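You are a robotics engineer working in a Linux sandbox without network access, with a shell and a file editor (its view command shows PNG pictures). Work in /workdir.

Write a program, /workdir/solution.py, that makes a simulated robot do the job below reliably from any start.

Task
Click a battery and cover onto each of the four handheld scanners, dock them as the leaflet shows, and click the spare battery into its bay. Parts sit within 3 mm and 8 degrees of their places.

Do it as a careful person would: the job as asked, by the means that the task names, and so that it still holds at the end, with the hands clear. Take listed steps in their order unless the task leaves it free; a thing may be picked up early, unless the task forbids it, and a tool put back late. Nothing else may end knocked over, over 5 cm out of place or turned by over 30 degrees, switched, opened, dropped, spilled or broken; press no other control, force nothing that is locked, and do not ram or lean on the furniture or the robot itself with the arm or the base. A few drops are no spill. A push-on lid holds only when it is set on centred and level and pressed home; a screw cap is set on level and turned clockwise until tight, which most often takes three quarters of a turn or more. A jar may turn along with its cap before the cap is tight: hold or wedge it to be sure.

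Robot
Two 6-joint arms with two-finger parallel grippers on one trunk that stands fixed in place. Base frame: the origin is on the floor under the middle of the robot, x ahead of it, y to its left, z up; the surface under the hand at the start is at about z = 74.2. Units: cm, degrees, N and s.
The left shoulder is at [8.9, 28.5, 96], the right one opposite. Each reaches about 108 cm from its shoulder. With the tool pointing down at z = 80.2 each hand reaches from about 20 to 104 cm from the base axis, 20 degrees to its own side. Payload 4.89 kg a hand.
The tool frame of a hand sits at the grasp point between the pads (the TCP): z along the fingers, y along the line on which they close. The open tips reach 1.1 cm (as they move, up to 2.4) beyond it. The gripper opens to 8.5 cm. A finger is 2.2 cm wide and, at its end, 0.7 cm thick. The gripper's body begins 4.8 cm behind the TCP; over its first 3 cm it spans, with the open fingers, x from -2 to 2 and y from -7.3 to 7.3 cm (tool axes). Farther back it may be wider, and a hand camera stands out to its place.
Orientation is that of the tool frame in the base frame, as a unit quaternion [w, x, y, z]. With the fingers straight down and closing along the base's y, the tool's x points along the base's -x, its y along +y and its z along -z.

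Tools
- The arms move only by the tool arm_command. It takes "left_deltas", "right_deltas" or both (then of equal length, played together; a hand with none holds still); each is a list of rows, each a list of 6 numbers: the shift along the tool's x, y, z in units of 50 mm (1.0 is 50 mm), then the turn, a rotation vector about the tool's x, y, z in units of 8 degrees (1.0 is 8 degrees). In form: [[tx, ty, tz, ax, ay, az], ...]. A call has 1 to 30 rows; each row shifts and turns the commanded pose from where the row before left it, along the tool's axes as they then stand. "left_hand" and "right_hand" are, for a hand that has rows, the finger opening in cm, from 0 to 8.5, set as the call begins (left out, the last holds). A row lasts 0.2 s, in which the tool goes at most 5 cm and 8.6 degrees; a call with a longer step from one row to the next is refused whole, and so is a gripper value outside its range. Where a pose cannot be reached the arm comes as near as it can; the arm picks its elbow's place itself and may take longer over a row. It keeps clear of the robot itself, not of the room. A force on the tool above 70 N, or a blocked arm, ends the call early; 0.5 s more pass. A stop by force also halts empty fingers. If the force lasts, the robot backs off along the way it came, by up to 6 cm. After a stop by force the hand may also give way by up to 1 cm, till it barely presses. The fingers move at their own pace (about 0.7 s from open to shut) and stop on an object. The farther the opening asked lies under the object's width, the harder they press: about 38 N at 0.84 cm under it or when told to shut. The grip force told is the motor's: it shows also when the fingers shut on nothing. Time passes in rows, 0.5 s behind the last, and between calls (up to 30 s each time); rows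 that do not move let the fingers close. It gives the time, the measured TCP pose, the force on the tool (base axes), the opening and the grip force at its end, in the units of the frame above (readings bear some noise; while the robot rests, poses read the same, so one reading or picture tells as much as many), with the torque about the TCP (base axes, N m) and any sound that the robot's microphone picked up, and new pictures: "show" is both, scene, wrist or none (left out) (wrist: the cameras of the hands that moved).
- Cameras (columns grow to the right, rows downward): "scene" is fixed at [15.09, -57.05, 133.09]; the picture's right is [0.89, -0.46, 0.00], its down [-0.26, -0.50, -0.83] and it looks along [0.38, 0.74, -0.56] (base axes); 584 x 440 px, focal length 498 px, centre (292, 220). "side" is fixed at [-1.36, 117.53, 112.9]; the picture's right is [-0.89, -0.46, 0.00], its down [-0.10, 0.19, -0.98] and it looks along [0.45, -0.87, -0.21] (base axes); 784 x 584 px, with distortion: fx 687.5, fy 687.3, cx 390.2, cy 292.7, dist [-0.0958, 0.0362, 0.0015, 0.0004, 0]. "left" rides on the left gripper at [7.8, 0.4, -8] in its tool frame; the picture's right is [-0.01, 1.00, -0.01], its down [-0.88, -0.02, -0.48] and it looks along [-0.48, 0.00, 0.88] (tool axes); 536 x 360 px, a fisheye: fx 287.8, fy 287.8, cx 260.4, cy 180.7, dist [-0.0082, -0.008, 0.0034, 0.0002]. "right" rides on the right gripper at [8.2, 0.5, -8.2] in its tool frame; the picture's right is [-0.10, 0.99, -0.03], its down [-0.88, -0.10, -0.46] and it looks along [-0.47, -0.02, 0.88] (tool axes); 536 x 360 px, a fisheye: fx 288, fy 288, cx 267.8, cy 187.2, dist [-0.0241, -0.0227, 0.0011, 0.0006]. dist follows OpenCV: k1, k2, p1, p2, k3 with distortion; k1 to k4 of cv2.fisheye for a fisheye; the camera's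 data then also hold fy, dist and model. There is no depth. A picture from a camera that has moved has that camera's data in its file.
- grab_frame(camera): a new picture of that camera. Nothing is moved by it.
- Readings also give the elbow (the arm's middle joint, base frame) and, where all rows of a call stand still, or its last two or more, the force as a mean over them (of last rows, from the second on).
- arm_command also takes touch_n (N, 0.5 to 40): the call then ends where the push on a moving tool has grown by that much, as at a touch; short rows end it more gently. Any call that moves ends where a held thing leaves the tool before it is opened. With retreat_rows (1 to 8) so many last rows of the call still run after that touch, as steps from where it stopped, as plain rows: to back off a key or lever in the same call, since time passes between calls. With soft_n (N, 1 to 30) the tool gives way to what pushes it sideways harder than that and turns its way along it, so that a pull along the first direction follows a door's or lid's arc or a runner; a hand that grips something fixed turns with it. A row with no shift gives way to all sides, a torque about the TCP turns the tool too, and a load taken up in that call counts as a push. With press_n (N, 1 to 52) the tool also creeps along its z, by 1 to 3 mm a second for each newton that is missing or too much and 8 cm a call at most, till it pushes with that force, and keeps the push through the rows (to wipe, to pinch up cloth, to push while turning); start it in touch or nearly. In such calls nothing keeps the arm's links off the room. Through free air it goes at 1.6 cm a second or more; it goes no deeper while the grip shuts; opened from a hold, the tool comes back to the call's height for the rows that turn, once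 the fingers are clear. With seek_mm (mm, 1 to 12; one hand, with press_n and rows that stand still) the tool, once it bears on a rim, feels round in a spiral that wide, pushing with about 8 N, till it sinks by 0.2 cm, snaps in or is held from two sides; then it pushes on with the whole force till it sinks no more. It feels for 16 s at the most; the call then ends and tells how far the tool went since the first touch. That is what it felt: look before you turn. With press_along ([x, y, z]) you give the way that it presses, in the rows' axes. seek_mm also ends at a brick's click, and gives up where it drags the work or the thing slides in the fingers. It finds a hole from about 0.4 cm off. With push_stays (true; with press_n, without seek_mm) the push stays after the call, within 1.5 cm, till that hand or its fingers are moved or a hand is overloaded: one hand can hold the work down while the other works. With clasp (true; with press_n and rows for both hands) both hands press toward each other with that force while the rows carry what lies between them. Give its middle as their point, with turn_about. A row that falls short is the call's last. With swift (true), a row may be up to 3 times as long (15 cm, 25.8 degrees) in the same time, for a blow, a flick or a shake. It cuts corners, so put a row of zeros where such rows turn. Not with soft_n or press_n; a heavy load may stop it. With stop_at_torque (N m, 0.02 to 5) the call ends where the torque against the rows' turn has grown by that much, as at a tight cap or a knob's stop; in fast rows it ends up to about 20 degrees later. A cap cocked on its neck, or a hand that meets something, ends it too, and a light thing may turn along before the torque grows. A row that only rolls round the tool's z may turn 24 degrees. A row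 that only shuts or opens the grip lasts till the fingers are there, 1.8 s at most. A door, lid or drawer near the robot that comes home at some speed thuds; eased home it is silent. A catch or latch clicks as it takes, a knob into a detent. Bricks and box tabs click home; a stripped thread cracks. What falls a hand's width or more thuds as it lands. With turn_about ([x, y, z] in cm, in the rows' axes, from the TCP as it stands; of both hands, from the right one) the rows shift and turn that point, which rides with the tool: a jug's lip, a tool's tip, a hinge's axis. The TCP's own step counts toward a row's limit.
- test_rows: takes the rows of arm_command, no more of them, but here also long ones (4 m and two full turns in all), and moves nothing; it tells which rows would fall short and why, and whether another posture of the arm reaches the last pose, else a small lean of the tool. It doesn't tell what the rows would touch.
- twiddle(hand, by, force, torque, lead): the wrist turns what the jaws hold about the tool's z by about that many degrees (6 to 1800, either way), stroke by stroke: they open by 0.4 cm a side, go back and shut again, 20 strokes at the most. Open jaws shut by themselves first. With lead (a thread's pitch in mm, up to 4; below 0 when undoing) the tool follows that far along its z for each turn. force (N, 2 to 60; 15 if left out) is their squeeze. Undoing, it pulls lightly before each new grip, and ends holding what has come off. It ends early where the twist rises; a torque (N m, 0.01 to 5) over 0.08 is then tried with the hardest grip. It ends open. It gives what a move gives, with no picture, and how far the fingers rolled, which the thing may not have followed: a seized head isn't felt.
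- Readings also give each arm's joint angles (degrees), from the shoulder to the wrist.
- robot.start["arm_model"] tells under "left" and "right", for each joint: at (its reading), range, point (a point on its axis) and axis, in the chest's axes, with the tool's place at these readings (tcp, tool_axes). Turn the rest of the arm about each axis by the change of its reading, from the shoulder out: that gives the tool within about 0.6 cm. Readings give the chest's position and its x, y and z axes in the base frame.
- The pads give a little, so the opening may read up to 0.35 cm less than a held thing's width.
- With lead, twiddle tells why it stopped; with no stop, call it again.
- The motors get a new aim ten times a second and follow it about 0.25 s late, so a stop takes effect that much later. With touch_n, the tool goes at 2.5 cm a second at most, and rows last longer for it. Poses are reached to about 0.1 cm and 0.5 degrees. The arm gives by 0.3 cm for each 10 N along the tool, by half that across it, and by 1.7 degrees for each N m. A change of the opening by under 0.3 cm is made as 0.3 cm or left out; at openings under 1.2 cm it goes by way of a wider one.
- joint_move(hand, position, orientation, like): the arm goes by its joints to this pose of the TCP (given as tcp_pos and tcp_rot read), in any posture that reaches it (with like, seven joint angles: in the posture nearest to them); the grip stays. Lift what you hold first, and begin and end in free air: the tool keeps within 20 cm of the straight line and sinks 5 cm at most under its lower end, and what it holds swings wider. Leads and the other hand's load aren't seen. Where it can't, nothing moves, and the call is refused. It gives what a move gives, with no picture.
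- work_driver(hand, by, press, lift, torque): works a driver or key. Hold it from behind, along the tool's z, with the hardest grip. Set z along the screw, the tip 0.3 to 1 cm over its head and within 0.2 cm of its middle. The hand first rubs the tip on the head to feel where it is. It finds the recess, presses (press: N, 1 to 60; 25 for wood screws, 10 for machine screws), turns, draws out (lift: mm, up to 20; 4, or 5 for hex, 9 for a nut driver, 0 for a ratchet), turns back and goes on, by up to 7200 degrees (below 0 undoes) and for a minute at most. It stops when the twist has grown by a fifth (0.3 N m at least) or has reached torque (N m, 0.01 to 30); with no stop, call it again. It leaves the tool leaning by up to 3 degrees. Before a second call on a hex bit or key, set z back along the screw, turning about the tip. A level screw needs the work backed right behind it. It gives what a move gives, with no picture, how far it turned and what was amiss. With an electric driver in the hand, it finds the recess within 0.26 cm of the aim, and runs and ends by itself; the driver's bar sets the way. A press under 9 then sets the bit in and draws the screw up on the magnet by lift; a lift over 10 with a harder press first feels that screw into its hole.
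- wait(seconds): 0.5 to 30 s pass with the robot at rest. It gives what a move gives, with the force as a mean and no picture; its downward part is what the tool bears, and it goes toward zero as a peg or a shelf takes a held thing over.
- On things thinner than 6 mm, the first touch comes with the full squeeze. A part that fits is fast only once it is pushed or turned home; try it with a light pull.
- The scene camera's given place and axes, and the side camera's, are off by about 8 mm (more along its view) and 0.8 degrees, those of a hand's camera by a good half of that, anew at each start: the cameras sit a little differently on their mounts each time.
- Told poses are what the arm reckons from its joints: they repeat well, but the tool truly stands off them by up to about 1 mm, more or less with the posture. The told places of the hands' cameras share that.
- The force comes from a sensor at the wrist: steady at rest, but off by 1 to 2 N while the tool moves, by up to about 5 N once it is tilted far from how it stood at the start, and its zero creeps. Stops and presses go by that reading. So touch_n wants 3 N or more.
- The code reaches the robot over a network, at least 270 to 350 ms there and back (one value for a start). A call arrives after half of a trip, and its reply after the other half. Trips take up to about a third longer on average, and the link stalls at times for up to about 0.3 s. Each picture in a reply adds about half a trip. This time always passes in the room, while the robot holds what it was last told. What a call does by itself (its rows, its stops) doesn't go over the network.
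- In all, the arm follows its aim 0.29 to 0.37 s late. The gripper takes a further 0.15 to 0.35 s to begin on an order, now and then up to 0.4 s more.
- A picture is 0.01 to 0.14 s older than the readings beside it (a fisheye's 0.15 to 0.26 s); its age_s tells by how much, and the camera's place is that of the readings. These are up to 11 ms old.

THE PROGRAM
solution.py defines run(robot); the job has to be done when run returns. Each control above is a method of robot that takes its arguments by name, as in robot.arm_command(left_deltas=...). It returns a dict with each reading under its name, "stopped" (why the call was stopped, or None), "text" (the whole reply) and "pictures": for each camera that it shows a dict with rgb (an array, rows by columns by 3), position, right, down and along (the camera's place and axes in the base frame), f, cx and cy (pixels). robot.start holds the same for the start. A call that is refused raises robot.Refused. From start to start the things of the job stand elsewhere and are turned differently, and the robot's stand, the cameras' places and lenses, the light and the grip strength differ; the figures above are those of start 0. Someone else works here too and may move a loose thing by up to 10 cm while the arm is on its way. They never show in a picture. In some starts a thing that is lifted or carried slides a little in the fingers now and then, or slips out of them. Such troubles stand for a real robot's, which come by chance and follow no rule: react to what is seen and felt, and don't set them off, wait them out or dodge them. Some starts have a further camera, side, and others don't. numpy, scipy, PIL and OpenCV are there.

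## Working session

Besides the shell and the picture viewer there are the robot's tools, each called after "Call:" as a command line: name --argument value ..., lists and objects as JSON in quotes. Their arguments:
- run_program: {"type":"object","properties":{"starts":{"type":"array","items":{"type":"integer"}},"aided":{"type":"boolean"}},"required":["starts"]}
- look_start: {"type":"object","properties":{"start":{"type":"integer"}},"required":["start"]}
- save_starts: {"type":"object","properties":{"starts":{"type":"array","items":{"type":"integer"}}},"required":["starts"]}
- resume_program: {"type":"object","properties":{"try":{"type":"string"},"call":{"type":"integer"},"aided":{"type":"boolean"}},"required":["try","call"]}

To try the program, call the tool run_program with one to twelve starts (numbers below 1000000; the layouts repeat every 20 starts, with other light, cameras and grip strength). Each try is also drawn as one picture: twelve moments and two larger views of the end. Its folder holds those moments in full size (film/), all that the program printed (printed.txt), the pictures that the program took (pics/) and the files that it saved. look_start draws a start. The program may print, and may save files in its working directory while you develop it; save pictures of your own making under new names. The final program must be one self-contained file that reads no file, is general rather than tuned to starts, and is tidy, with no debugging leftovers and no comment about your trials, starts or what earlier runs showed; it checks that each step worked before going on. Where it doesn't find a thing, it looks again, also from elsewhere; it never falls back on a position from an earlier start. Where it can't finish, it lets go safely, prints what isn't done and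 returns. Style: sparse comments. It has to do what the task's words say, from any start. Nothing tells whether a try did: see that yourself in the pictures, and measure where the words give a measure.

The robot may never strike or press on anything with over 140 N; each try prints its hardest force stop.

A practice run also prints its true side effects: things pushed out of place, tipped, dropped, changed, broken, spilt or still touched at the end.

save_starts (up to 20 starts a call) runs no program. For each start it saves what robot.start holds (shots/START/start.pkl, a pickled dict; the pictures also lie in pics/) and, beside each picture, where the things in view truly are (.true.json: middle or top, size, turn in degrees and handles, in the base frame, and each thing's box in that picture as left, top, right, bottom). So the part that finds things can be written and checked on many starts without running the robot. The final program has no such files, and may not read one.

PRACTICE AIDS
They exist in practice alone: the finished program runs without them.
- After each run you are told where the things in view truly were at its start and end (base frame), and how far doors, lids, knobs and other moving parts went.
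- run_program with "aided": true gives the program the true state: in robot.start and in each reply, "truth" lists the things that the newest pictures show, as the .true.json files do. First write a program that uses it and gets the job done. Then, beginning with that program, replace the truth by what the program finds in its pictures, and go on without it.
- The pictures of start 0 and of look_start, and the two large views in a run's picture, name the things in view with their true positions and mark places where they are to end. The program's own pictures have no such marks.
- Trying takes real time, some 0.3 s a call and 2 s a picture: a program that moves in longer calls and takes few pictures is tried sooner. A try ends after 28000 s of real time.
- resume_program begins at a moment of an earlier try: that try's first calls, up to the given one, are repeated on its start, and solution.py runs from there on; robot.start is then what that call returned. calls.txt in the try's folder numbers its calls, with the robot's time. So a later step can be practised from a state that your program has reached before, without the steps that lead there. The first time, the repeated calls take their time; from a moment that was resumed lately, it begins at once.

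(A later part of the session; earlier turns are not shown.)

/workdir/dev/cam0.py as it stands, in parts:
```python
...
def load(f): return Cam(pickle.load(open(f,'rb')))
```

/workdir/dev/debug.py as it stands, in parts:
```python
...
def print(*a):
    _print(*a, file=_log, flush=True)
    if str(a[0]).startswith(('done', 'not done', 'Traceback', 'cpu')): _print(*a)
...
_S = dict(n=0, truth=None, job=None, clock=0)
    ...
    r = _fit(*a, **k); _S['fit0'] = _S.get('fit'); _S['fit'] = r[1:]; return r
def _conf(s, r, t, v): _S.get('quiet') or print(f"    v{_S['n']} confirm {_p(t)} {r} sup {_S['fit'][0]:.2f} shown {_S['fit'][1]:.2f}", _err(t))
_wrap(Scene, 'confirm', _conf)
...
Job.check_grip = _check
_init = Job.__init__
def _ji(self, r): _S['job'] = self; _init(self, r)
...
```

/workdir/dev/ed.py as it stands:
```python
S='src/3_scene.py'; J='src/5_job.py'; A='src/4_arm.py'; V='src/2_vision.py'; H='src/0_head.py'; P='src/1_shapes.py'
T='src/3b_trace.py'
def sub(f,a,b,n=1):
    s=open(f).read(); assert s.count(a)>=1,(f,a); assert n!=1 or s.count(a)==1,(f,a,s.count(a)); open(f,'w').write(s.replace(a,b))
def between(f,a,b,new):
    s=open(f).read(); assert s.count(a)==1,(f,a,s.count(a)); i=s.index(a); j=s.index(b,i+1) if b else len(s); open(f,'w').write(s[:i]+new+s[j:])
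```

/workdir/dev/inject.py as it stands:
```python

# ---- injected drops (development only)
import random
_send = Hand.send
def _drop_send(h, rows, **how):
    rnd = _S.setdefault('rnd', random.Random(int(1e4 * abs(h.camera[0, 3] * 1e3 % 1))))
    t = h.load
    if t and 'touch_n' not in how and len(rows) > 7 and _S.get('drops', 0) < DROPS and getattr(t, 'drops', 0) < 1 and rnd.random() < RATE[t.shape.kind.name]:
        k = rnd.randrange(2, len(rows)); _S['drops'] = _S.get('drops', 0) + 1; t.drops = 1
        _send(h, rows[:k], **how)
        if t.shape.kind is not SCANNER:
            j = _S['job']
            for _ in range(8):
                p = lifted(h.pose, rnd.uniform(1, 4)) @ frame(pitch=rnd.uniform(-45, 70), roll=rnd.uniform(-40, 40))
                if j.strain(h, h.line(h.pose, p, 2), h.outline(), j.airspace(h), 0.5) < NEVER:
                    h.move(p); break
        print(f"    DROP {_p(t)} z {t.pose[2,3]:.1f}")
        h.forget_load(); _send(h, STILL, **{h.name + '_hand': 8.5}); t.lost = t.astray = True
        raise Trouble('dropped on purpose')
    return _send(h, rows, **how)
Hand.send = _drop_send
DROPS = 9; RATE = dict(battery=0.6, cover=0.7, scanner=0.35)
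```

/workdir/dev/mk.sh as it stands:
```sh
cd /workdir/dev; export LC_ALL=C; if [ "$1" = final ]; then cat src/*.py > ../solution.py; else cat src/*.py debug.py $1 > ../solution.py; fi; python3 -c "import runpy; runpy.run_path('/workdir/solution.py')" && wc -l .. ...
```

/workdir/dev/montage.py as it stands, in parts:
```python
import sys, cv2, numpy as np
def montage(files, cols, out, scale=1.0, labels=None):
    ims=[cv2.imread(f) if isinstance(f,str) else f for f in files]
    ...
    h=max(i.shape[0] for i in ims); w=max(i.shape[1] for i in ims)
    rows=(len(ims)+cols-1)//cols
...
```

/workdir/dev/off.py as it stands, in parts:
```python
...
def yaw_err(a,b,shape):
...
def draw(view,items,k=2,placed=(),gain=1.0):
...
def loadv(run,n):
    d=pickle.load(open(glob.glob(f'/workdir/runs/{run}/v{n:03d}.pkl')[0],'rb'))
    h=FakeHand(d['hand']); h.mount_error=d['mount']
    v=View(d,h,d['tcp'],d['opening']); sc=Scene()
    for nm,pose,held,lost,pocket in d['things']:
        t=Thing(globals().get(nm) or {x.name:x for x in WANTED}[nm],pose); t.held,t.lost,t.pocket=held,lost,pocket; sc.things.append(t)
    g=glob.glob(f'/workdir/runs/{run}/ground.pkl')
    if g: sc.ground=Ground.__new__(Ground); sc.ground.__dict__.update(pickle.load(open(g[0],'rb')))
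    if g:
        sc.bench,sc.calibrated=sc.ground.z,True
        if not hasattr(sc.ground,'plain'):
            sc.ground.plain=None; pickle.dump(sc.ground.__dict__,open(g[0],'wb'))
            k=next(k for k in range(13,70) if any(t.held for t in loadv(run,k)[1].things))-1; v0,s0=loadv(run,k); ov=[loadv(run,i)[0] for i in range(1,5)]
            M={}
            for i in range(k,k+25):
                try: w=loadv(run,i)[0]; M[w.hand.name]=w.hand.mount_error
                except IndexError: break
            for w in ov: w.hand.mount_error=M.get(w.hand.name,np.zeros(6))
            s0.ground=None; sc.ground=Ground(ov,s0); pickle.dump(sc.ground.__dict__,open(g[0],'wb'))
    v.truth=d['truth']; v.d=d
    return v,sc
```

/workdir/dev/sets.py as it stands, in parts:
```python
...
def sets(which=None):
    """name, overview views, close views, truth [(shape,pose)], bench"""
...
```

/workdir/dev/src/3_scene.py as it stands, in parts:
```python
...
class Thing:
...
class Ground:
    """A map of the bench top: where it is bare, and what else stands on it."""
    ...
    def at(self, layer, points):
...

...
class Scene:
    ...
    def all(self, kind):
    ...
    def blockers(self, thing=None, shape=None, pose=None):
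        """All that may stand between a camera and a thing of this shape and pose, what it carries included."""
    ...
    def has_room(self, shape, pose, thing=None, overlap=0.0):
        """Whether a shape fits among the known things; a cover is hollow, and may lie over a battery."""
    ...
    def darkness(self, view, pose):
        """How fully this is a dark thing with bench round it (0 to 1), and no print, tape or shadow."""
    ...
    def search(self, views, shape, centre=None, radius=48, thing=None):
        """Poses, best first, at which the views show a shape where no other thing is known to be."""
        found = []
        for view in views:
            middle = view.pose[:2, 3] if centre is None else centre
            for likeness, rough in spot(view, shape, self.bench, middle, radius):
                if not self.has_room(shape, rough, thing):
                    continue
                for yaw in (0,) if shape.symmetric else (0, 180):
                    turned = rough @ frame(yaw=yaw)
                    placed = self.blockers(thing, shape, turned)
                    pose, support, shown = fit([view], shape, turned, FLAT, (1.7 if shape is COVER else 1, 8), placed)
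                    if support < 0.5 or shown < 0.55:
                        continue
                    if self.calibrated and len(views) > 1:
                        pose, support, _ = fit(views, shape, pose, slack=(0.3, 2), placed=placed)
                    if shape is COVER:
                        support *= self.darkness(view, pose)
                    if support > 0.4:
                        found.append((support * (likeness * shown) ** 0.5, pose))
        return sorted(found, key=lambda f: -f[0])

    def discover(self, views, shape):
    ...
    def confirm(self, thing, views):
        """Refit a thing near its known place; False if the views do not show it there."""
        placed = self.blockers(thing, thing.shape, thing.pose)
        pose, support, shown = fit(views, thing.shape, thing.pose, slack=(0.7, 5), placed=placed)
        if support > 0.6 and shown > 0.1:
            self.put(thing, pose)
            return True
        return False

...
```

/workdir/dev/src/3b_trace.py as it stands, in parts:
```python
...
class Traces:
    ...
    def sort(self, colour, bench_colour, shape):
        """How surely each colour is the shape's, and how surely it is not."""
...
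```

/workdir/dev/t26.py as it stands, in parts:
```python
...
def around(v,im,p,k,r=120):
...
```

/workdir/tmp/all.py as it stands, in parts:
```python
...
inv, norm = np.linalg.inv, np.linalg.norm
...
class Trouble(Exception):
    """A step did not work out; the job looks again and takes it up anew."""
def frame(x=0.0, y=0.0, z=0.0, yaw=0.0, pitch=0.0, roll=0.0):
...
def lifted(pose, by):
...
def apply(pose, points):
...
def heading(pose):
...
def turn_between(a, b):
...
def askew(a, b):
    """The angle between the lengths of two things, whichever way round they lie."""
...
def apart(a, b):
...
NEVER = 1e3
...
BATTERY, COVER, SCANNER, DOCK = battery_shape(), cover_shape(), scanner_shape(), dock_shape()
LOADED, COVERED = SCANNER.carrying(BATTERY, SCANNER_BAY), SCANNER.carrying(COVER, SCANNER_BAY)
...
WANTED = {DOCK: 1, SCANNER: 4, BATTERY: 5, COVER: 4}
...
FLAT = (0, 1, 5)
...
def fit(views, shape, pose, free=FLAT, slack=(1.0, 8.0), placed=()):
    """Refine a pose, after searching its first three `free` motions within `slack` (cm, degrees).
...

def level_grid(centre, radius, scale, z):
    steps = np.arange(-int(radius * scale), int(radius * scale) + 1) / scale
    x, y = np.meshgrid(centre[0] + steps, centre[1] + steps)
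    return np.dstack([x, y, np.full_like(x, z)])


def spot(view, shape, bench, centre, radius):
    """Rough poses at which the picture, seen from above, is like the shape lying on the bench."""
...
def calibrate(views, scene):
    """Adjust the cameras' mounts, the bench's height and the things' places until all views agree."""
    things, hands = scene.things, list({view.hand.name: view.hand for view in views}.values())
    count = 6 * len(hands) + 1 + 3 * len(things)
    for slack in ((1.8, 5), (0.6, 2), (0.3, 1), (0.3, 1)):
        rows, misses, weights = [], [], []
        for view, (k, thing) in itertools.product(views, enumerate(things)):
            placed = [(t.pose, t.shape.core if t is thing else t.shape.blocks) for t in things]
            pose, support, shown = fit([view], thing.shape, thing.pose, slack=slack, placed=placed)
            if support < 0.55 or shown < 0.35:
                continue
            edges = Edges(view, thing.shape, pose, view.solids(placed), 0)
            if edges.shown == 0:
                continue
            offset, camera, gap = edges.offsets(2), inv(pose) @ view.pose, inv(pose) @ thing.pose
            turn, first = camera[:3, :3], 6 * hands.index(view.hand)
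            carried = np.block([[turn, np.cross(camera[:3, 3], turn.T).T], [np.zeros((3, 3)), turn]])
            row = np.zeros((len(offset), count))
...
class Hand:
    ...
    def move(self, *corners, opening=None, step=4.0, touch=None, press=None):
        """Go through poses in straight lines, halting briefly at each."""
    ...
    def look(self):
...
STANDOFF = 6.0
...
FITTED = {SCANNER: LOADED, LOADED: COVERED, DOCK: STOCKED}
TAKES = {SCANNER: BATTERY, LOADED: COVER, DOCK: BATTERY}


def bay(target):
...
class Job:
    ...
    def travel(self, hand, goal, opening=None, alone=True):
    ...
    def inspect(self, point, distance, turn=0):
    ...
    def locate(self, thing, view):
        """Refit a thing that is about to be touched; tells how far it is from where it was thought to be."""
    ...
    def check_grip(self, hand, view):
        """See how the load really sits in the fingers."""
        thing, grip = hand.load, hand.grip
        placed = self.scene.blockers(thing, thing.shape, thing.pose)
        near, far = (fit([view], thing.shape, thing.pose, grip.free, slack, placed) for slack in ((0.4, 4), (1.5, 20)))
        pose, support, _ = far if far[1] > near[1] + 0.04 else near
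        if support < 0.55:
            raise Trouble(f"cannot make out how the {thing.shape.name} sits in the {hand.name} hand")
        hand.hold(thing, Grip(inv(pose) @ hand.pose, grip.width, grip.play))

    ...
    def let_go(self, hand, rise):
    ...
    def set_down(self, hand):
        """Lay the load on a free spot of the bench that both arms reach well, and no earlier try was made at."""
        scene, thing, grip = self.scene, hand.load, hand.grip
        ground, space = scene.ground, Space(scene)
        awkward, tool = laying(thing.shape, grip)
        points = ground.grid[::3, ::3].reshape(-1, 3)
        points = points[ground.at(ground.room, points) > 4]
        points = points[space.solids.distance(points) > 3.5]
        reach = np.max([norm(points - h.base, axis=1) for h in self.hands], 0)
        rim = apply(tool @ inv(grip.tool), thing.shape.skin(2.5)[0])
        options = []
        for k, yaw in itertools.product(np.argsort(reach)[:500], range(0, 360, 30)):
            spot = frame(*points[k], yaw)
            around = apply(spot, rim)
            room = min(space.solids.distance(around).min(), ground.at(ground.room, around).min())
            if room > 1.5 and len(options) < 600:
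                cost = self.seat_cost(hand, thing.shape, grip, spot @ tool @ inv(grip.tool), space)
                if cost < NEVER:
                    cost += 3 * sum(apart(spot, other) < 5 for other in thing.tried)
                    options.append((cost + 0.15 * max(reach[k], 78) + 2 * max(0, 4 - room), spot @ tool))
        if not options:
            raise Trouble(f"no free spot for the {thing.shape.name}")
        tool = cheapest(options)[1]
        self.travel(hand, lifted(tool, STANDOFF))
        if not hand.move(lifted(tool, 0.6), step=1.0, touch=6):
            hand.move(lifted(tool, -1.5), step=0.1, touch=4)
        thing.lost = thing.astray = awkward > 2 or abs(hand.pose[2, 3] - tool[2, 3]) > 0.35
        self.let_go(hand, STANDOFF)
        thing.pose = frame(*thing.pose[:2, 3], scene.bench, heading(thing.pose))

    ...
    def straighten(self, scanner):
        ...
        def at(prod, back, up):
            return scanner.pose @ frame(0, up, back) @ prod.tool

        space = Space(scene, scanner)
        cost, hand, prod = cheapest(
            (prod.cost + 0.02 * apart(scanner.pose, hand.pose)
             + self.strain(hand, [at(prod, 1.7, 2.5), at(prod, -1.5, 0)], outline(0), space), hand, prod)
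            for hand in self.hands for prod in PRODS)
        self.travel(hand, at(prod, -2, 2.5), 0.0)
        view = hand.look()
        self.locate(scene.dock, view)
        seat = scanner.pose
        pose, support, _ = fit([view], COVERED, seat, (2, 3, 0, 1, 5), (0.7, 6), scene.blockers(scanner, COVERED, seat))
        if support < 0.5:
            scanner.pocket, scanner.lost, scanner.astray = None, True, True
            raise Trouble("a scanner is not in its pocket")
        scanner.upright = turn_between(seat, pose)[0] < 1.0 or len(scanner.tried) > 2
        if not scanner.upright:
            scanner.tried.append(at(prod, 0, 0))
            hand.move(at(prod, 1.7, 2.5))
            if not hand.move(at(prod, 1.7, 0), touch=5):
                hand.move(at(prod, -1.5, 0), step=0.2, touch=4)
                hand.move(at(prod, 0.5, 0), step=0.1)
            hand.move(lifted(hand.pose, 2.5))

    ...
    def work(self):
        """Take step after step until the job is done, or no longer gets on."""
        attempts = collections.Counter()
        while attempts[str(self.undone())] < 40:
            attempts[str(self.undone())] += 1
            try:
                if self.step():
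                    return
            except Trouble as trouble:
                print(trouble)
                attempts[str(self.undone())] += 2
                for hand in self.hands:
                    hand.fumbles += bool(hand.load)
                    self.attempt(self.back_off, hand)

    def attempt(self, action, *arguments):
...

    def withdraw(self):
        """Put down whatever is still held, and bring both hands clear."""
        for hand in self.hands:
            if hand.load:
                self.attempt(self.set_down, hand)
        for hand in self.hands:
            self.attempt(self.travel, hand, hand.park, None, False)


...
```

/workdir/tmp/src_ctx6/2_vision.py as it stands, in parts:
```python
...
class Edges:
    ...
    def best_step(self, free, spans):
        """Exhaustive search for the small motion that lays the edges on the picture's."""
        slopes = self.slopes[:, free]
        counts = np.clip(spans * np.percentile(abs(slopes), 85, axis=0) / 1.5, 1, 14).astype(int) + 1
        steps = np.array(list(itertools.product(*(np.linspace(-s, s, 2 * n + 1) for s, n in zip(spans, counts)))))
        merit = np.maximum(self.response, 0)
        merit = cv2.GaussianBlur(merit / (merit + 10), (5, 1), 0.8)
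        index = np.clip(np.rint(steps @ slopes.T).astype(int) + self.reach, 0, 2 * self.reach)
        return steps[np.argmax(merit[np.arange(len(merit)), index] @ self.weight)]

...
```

```bash
cd /workdir/dev && cat sets.py; cat > t37.py <<'E'
from sets import *
import os
W=[int(a) for a in sys.argv[2:]]
for i,(s,ov,cl,T,bench) in enumerate(sets(W)):
    if i%2!=int(sys.argv[1]): continue
    sc=Scene(); f=f'../tmp/cal_{s}.pkl'
    if os.path.exists(f):
        M,sc.bench,TH=pickle.load(open(f,'rb')); sc.calibrated=True
        for v in ov: v.hand.mount_error=M[v.hand.name]
        sc.things=[Thing({x.name:x for x in WANTED}[n],p) for n,p in TH]
    else:
        for sh in (SCANNER,BATTERY): sc.discover(ov,sh)
        calibrate(ov+cl,sc); sc.discover(ov+cl,DOCK); calibrate(ov+cl,sc)
        pickle.dump(({v.hand.name:v.hand.mount_error for v in ov},sc.bench,[(t.shape.name,t.pose) for t in sc.things]),open(f,'wb'))
    sc.ground=Ground(ov,sc); t0=time.time(); C=sc.search(ov,COVER); tc=[p for sh,p in T if sh is COVER]
    cm=[max([m for m,p in C if apart(p,q)<2],default=0) for q in tc]; F=[]
    for m,p in C:
        if all(apart(p,q)>3 for q in tc+[x[1] for x in F]): F.append((m,p))
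    print(s,len(sc.things),np.sort(cm),'false',np.array([m for m,p in F[:3]]),len(F),[tc[k][:2,3].round().tolist() for k in range(len(tc)) if cm[k]<.3] or '',f'{time.time()-t0:.0f}s',flush=True)
E
export OMP_NUM_THREADS=1; python3 t37.py 0 > ../tmp/o1 2>&1 & python3 t37.py 1 > ../tmp/o2 2>&1; wait; sort -n ../tmp/o1 ../tmp/o2 | awk '{m=substr($3,2)+0; if (m<0.72 || $2!=10) print; else n++} END{print n, "fine"}'
```

```text
from off import *
def sets(which=None):
    """name, overview views, close views, truth [(shape,pose)], bench"""
    for s in range(100,120):
        if which and s not in which: continue
        V,T,bench,H=survey_set(s)
        yield s,[V[n] for n in ('l0','l1','r0','r1')],[V[h+str(i)] for h in 'lr' for i in (3,4,5,6)],T,bench
    done=set()
    for d in sorted(glob.glob('../runs/0[1-9]?_start*')):
        s=int(d.split('start')[1])
        if s in done or (which and s not in which) or not glob.glob(d+'/v012.pkl') or not glob.glob(d+'/v001.pkl') or not glob.glob(d+'/log.txt'): continue
        done.add(s); log=open(d+'/log.txt').read().split('\n'); k=4*sum('overview' in l for l in log[1:3])
        H={n:FakeHand(n) for n in ('left','right')}; T=[]
        def L(n):
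            p=pickle.load(open(f'{d}/v{n:03d}.pkl','rb')); v=View(p,H[p['hand']],p['tcp'],p['opening'])
            for t in p['truth'] or []:
                if t['name'] in NAMES and not any(np.hypot(*(np.array(t['centre'][:2])-o['centre'][:2]))<1 for o in T): T.append(t)
            return v
        ov=[L(n) for n in range(1,5)]; cl=[L(n) for n in range(k+1,k+9)]
        if not T: continue
        bench=np.mean([t['foot_top_z'][0] for t in T])
        yield s,ov,cl,[(NAMES[t['name']],frame(*t['centre'][:2],bench,t['yaw'])) for t in T],bench
Still running in the background as job /tmp/bash_jobs.1000/0cd5ec1a568f (pid 5332).
```

```bash
tail -n +22 /tmp/bash_jobs.1000/0cd5ec1a568f/stdout
```

```text
        yield s,ov,cl,[(NAMES[t['name']],frame(*t['centre'][:2],bench,t['yaw'])) for t in T],bench
1 10 [0.66 0.92 0.95 0.96] false [0.43 0.31] 2  13s
5 10 [0.51 0.9  0.93 0.94] false [0.29] 1  11s
8 10 [0.46 0.55 0.89 0.93] false [] 0  14s
9 10 [0.46 0.53 0.58 0.94] false [0.29] 1  14s
12 10 [0.51 0.52 0.93 0.95] false [0.38 0.34] 2  12s
100 10 [0.61 0.65 0.68 0.94] false [] 0  11s
101 10 [0.65 0.94 0.95 0.96] false [0.4  0.38 0.27] 3  12s
103 10 [0.68 0.71 0.9  0.96] false [0.28] 1  13s
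104 10 [0.54 0.8  0.9  0.96] false [0.33 0.31 0.29] 3  15s
105 10 [0.55 0.94 0.95 0.95] false [0.43 0.31] 2  12s
106 10 [0.63 0.64 0.64 0.9 ] false [] 0  11s
108 10 [0.45 0.47 0.87 0.9 ] false [0.37 0.33] 2  11s
109 10 [0.48 0.5  0.57 0.94] false [] 0  11s
110 10 [0.54 0.73 0.91 0.98] false [0.32] 1  8s
111 10 [0.57 0.59 0.74 0.95] false [0.35] 1  14s
112 10 [0.47 0.5  0.87 0.96] false [0.32] 1  11s
113 10 [0.43 0.71 0.95 0.96] false [0.44 0.38] 2  14s
114 10 [0.54 0.57 0.65 0.9 ] false [] 0  13s
115 10 [0.46 0.91 0.94 0.95] false [0.28] 1  15s
117 10 [0.63 0.87 0.92 0.94] false [0.39 0.34 0.3 ] 4  12s
118 10 [0.58 0.61 0.87 0.94] false [0.32] 1  12s
119 10 [0.7  0.86 0.91 0.97] false [] 0  13s
200 10 [0.63 0.63 0.71 0.95] false [] 0  13s
201 10 [0.65 0.91 0.92 0.96] false [0.26] 1  11s
202 10 [0.62 0.91 0.91 0.94] false [0.3] 1  10s
203 10 [0.66 0.7  0.91 0.94] false [0.33] 1  10s
204 10 [0.54 0.8  0.89 0.94] false [0.26] 1  14s
205 10 [0.45 0.9  0.92 0.95] false [0.34] 1  9s
206 10 [0.63 0.64 0.65 0.87] false [] 0  13s
208 10 [0.42 0.55 0.92 0.93] false [0.33 0.28] 2  13s
209 10 [0.49 0.53 0.54 0.77] false [] 0  14s
210 10 [0.38 0.65 0.84 0.96] false [0.32] 1  10s
211 10 [0.56 0.6  0.71 0.94] false [0.39] 1  12s
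212 10 [0.52 0.55 0.93 0.94] false [0.38] 1  16s
213 10 [0.41 0.69 0.95 0.95] false [0.36] 1  14s
214 10 [0.57 0.62 0.69 0.92] false [] 0  11s
215 10 [0.49 0.89 0.92 0.94] false [0.4  0.37 0.33] 4  13s
217 10 [0.57 0.89 0.89 0.96] false [0.5  0.34 0.29] 3  12s
220 10 [0.5  0.52 0.66 0.94] false [] 0  11s
221 10 [0.7  0.92 0.95 0.96] false [0.41] 1  12s
223 10 [0.66 0.71 0.86 0.95] false [0.29] 1  12s
224 10 [0.5  0.77 0.85 0.94] false [0.34] 1  13s
225 10 [0.49 0.86 0.94 0.94] false [0.32] 1  10s
226 10 [0.63 0.66 0.68 0.9 ] false [] 0  14s
228 10 [0.4  0.42 0.88 0.9 ] false [0.43 0.35] 2  14s
229 10 [0.52 0.55 0.57 0.87] false [0.45 0.32] 2  12s
230 10 [0.43 0.67 0.91 0.95] false [0.4  0.38 0.37] 4  10s
231 10 [0.55 0.59 0.68 0.94] false [0.35 0.33 0.31] 3  12s
233 10 [0.4  0.69 0.94 0.95] false [0.42 0.41 0.37] 3  14s
240 10 [0.6  0.65 0.7  0.95] false [0.42 0.35 0.32] 4  16s
242 10 [0.7  0.92 0.93 0.95] false [] 0  13s
244 10 [0.59 0.79 0.87 0.95] false [0.44] 1  13s
245 10 [0.52 0.81 0.94 0.95] false [0.34 0.28] 2  13s
246 10 [0.63 0.68 0.7  0.89] false [0.34 0.33] 2  12s
250 10 [0.37 0.67 0.91 0.95] false [0.3] 1  9s
12 fine
```

```bash
cd /workdir/dev && cat > t38.py <<'E'
from t26 import *
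from sets import sets
TT={s:[p for sh,p in T if sh is COVER] for s,_,_,T,_ in sets(list(range(200,260)))}
ims=[];lab=[]; G=[];B=[]
for d in sorted(glob.glob('../runs/02[046]_*')):
    r=d[8:]; s=int(d.split('start')[1]); k=0
    for l in open(d+'/log.txt'):
        if 'pick' in l or k>7: break
        m=re.match(r'\s+v(\d+) search COVER',l)
        if not m: continue
        k+=1; v,sc=loadv(r,int(m[1]))
        w=v.tool[:3,:3]@(-np.sin(np.radians(22)),0,np.cos(np.radians(22))); c=apply(v.tool,(8,0,-8))+21*w
        q=min(TT[s],key=lambda p:norm(p[:2,3]-c[:2])); true=norm(q[:2,3]-c[:2])<3.5
        C=sc.search([v],COVER,c[:2],8); me=C[0][0] if C else 0
        if true and C and apart(C[0][1],q)>.6: me=-me
        (G if true else B).append(round(me,2))
        if true and me<.62:
            q=frame(*q[:2,3],sc.bench,heading(q)); pl=sc.blockers(None,COVER,q); p,su,sh=fit([v],COVER,q,FLAT,(.3,2),pl)
            S=[(round(float(a),2),round(apart(b,q),1)) for a,b in spot(v,COVER,sc.bench,c[:2],8) if apart(b,q)<2.5]
            print(r,m[1],f'{me:.2f} sup {su:.2f} shown {sh:.2f} dark {sc.darkness(v,p):.2f} room {sc.has_room(COVER,p)}',S[:2]); ims.append(around(v,draw(v,[(COVER,p)],2,pl,1.4),p[:3,3],2,170)); lab.append(r[-3:]+':'+m[1])
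print(np.sort(G)[:25],len(G)); print(np.sort(B)[-8:],len(B))
montage(ims[:12],4,'../tmp/m1.png',1,lab)
E
OMP_NUM_THREADS=1 python3 t38.py
```

```text
Traceback (most recent call last):
  File "/workdir/dev/t38.py", line 11, in <module>
    k+=1; v,sc=loadv(r,int(m[1]))
               ~~~~~^^^^^^^^^^^^^
  File "/workdir/dev/off.py", line 46, in loadv
    k=next(k for k in range(13,70) if any(t.held for t in loadv(run,k)[1].things))-1; v0,s0=loadv(run,k); ov=[loadv(run,i)[0] for i in range(1,5)]
      ~~~~^^^^^^^^^^^^^^^^^^^^^^^^^^^^^^^^^^^^^^^^^^^^^^^^^^^^^^^^^^^^^^^^^^^^^^^^
StopIteration
```

View /workdir/tmp/m1.png

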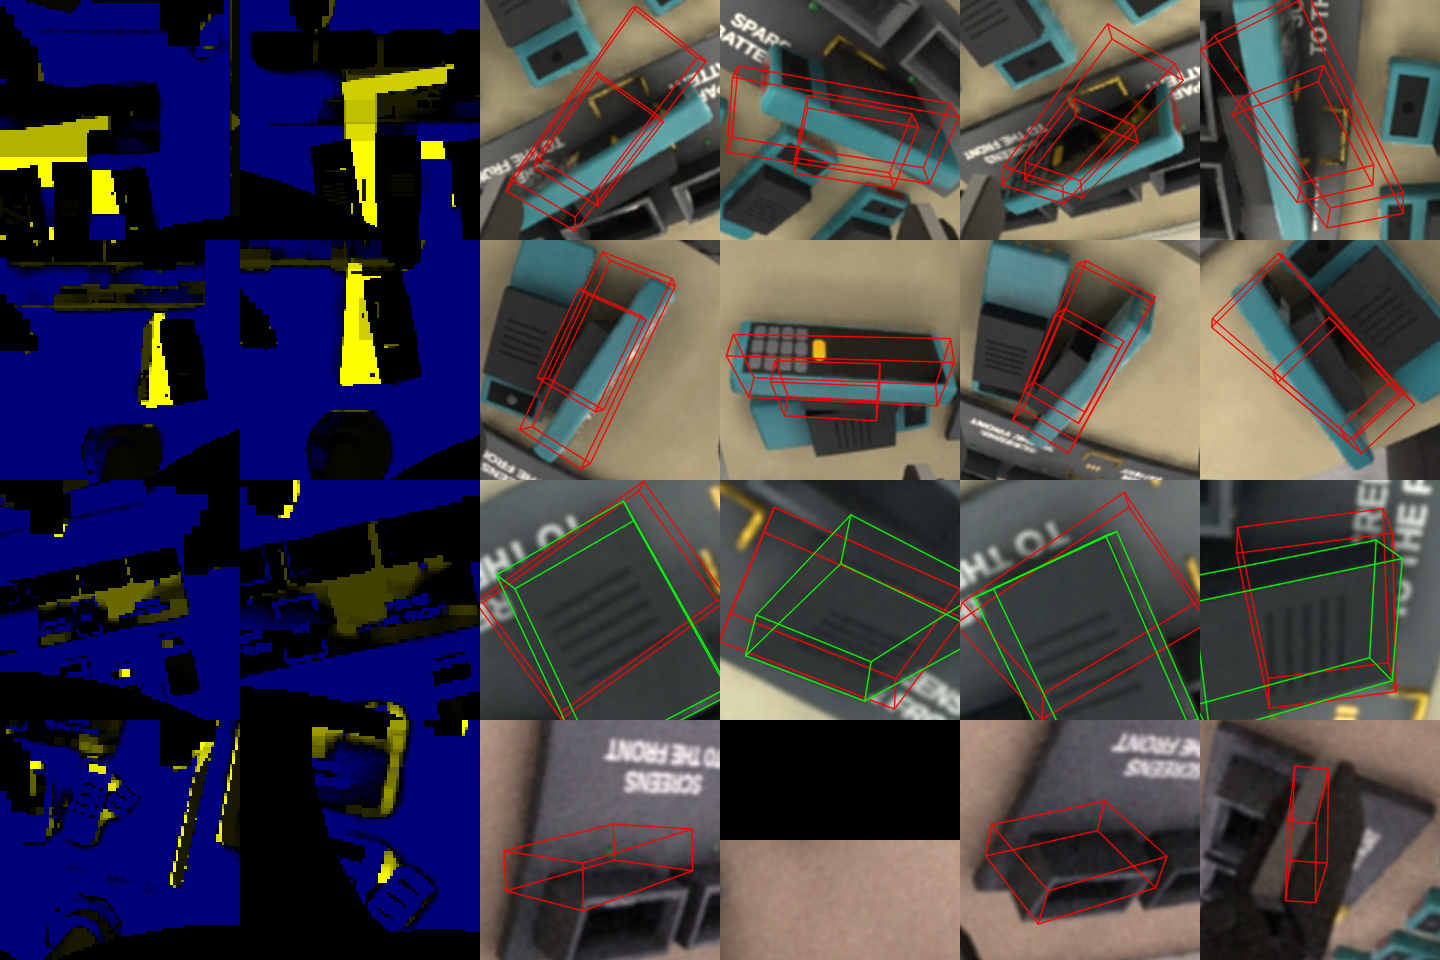

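```bash
cd /workdir/dev && sed -i "s/if not hasattr(sc.ground,'plain'):/if not hasattr(sc.ground,'plain') and not globals().get('NOPLAIN'):/" off.py && sed -i '1a import off; off.NOPLAIN=True' t38.py && OMP_NUM_THREADS=1 python3 t38.py
```

```text
020_start218 14 -0.45 sup 0.84 shown 1.00 dark 1.00 room True [(0.7, np.float64(0.2)), (0.69, np.float64(0.8))]
020_start218 43 -0.45 sup 0.85 shown 1.00 dark 1.00 room True [(0.7, np.float64(1.1)), (0.68, np.float64(0.5))]
024_start218 13 -0.44 sup 0.84 shown 1.00 dark 1.00 room True [(0.69, np.float64(0.6)), (0.69, np.float64(1.3))]
[-0.45 -0.45 -0.44  0.64  0.66  0.67  0.67  0.67  0.69  0.69  0.69  0.7   0.7   0.7   0.7   0.7   0.7   0.7   0.71  0.71  0.71  0.71  0.71  0.71  0.72] 61
[0 0 0 0 0 0 0 0] 25
```

View /workdir/tmp/m1.png

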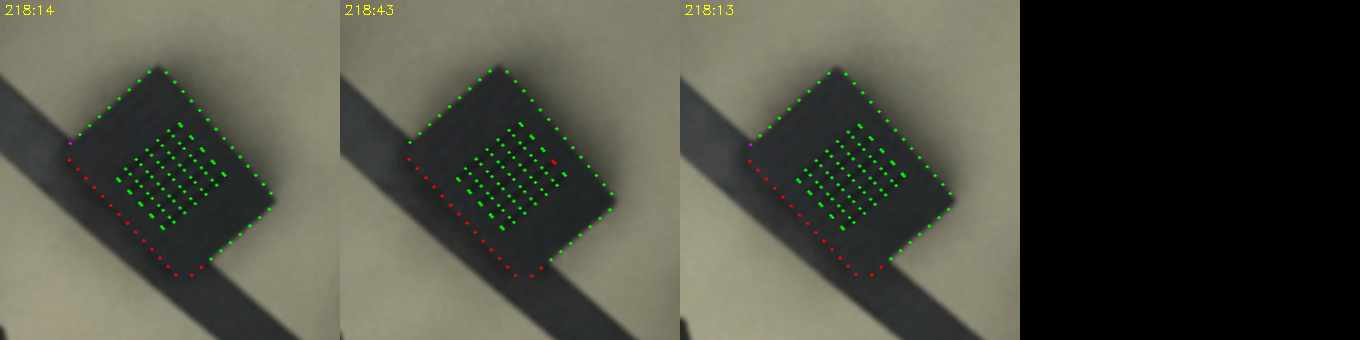

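```bash
cd /workdir/dev && cat > t39.py <<'E'
from t26 import *
import off; off.NOPLAIN=True
for r,n in (('024_start218',13),('026_start244',13)):
    v,sc=loadv(r,n); w=v.tool[:3,:3]@(-np.sin(np.radians(22)),0,np.cos(np.radians(22))); c=apply(v.tool,(8,0,-8))+21*w
    u=min((u for u in v.truth if u['name']=='battery cover'),key=lambda u:norm(u['centre'][:2]-c[:2])); q=frame(*u['centre'][:2],sc.bench,u['yaw']); print(r,c,u['centre'])
    for a,b in spot(v,COVER,sc.bench,c[:2],8)[:30]:
        if askew(b,q)<25:
            p,su,sh=fit([v],COVER,b,FLAT,(1.7,8),sc.blockers(None,COVER,b)); print(f'  {a:.2f}',(inv(q)@b)[:2,3],round(yaw_err(b,q,COVER)),'->',(inv(q)@p)[:2,3],round(yaw_err(p,q,COVER)),f'{su:.2f} {sh:.2f} {sc.darkness(v,p):.2f}')
E
OMP_NUM_THREADS=1 python3 t39.py
```

```text
024_start218 [ 94.5  -19.95  74.9 ] [94.3, -19.5, 75.7]
  0.69 [-0.54  0.12] 4 -> [-1.28 -0.08] 2 0.54 0.96 1.00
  0.68 [-0.11 -0.24] -8 -> [-1.31 -0.05] 0 0.52 0.96 0.88
  0.67 [-0.18 -0.11] -20 -> [ 0.87 -0.06] -1 0.56 1.00 0.58
  0.66 [-0.5  -0.09] 16 -> [-1.26 -0.09] 4 0.55 0.97 1.00
026_start244 [ 64.01 -37.48  74.41] [64.1, -37.5, 75.5]
  0.69 [ 0.09 -1.52] 7 -> [-0.02 -0.03] 0 0.87 1.00 1.00
  0.65 [-0.22 -1.52] -5 -> [-0.91 -0.03] 0 0.50 1.00 0.32
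  0.64 [-0.09 -0.03] -5 -> [-0.02 -0.03] 0 0.87 1.00 1.00
  0.63 [ 0.4  -1.45] 19 -> [-0.02 -0.03] 0 0.87 1.00 1.00
  0.60 [-0.09 -0.03] -17 -> [-0.91 -0.03] 0 0.50 1.00 0.32
```

```bash
cd /workdir/dev && python3 - <<'E'
from ed import *
sub(V,'''def level_grid(''','''def best_fit(views, shape, pose, free, slacks, placed):
    """The best of the fits within ever wider slacks; a wider one has to be clearly better."""
    fits = [fit(views, shape, pose, free, slack, placed) for slack in slacks]
    return fits[np.argmax([support - 0.04 * k for k, (_, support, _) in enumerate(fits)])]


def level_grid(''')
sub(S,"fit([view], shape, turned, FLAT, (1.7 if shape is COVER else 1, 8), placed)","best_fit([view], shape, turned, FLAT, slacks, placed)")
sub(S,"""        found = []
        for view in views:
            middle""","""        found, slacks = [], ((0.7, 8), (1.7, 8)) if shape is COVER else ((1, 8),)
        for view in views:
            middle""")
sub(S,"fit(views, thing.shape, thing.pose, slack=(0.7, 5), placed=placed)","best_fit(views, thing.shape, thing.pose, FLAT, ((0.7, 5), (0.25, 2)), placed)")
sub(V,"The best of the fits within ever wider slacks; a wider one has to be clearly better.","The best of the fits within several slacks; a later one has to be clearly better.")
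between(J,"        near, far = (fit(","        if support < 0.55","        pose, support, _ = best_fit([view], thing.shape, thing.pose, grip.free, ((0.4, 4), (1.5, 20)), placed)\n")
between(J,"        self.travel(hand, at(prod, -2, 2.5), 0.0)","        if not scanner.upright:",'''        if cost < NEVER:
            self.travel(hand, at(prod, -2, 2.5), 0.0)
        view = hand.look() if cost < NEVER else self.inspect(scanner.pose[:3, 3], 28)[0]
        self.locate(scene.dock, view)
        seat = scanner.pose
        pose, support, _ = fit([view], COVERED, seat, (2, 3, 0, 1, 5), (0.7, 6), scene.blockers(scanner, COVERED, seat))
        if support < 0.5:
            scanner.pocket, scanner.lost, scanner.astray = None, True, True
            raise Trouble("a scanner is not in its pocket")
        scanner.upright = turn_between(seat, pose)[0] < 1.0 or len(scanner.tried) > 2 or cost >= NEVER
''')
sub(J,"            except Trouble as trouble:\n                print(trouble)\n                attempts","            except SETBACKS as trouble:\n                print(trouble)\n                attempts")
sub(J,"        except Trouble as trouble:\n            print(trouble)\n\n","        except SETBACKS as trouble:\n            print(trouble)\n\n")
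sub(J,"TAKES = {SCANNER: BATTERY, LOADED: COVER, DOCK: BATTERY}\n","TAKES = {SCANNER: BATTERY, LOADED: COVER, DOCK: BATTERY}\nSETBACKS = (Trouble, ValueError, IndexError)  # the last two arise where a picture shows nothing of use\n")
sub(J,'''                self.attempt(self.set_down, hand)
''','''                self.attempt(self.set_down, hand)
            if hand.load:
                self.attempt(self.leave_below, hand)
''')
sub(J,'''    def withdraw(self):''','''    def leave_below(self, hand):
        """Lower the load onto whatever is under it, and let go if that bears it."""
        if hand.move(lifted(hand.pose, self.scene.bench + 1 - hand.pose[2, 3]), touch=5):
            self.let_go(hand, STANDOFF)

    def withdraw(self):''')
sub('debug.py',"_init = Job.__init__","SETBACKS = (Trouble,)\n_init = Job.__init__")
sub('debug.py',"def _conf(","_bf = best_fit\ndef best_fit(*a):\n    r = _bf(*a); _S['fit'] = r[1:]; return r\ndef _conf(")
E
OMP_NUM_THREADS=1 python3 t38.py 2>&1 | grep -v "^ \|Trace\|Error"; bash mk.sh inject.py
```

```text
020_start218 14 -0.45 sup 0.84 shown 1.00 dark 1.00 room True [(0.7, np.float64(0.2)), (0.69, np.float64(0.8))]
[-0.45  0.64  0.66  0.67  0.67  0.67  0.69  0.69  0.69  0.69  0.7   0.7   0.7   0.7   0.7   0.7   0.7   0.7   0.71  0.71  0.71  0.71  0.71  0.71  0.72] 61
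[0 0 0 0 0 0 0 0] 25
1951 ../solution.py
```

```bash
cd /workdir/dev && sed -i 's|merit / (merit + 10)|merit / (merit + 5)|' src/2_vision.py && export OMP_NUM_THREADS=1 && python3 t39.py && python3 t38.py 2>&1 | grep -v "^ \|Trace\|Error"; bash mk.sh inject.py
```

```text
024_start218 [ 94.5  -19.95  74.9 ] [94.3, -19.5, 75.7]
  0.69 [-0.54  0.12] 4 -> [-1.3  -0.06] 1 0.54 0.96 0.94
  0.68 [-0.11 -0.24] -8 -> [-0.01 -0.05] -1 0.84 1.00 1.00
  0.67 [-0.18 -0.11] -20 -> [ 0.87 -0.06] -1 0.56 1.00 0.58
  0.66 [-0.5  -0.09] 16 -> [-1.26 -0.09] 4 0.55 0.97 1.00
026_start244 [ 64.01 -37.48  74.41] [64.1, -37.5, 75.5]
  0.69 [ 0.09 -1.52] 7 -> [-0.02 -0.03] 0 0.87 1.00 1.00
  0.65 [-0.22 -1.52] -5 -> [-0.02 -0.03] 0 0.87 1.00 1.00
  0.64 [-0.09 -0.03] -5 -> [-0.02 -0.03] 0 0.87 1.00 1.00
  0.63 [ 0.4  -1.45] 19 -> [-0.02 -0.03] 0 0.87 1.00 1.00
  0.60 [-0.09 -0.03] -17 -> [-0.91 -0.03] 0 0.50 1.00 0.32
[0.64 0.66 0.66 0.67 0.67 0.69 0.69 0.7  0.7  0.7  0.7  0.7  0.7  0.7  0.7  0.7  0.7  0.71 0.71 0.71 0.71 0.71 0.71 0.72 0.72] 61
[0 0 0 0 0 0 0 0] 25
1951 ../solution.py
```

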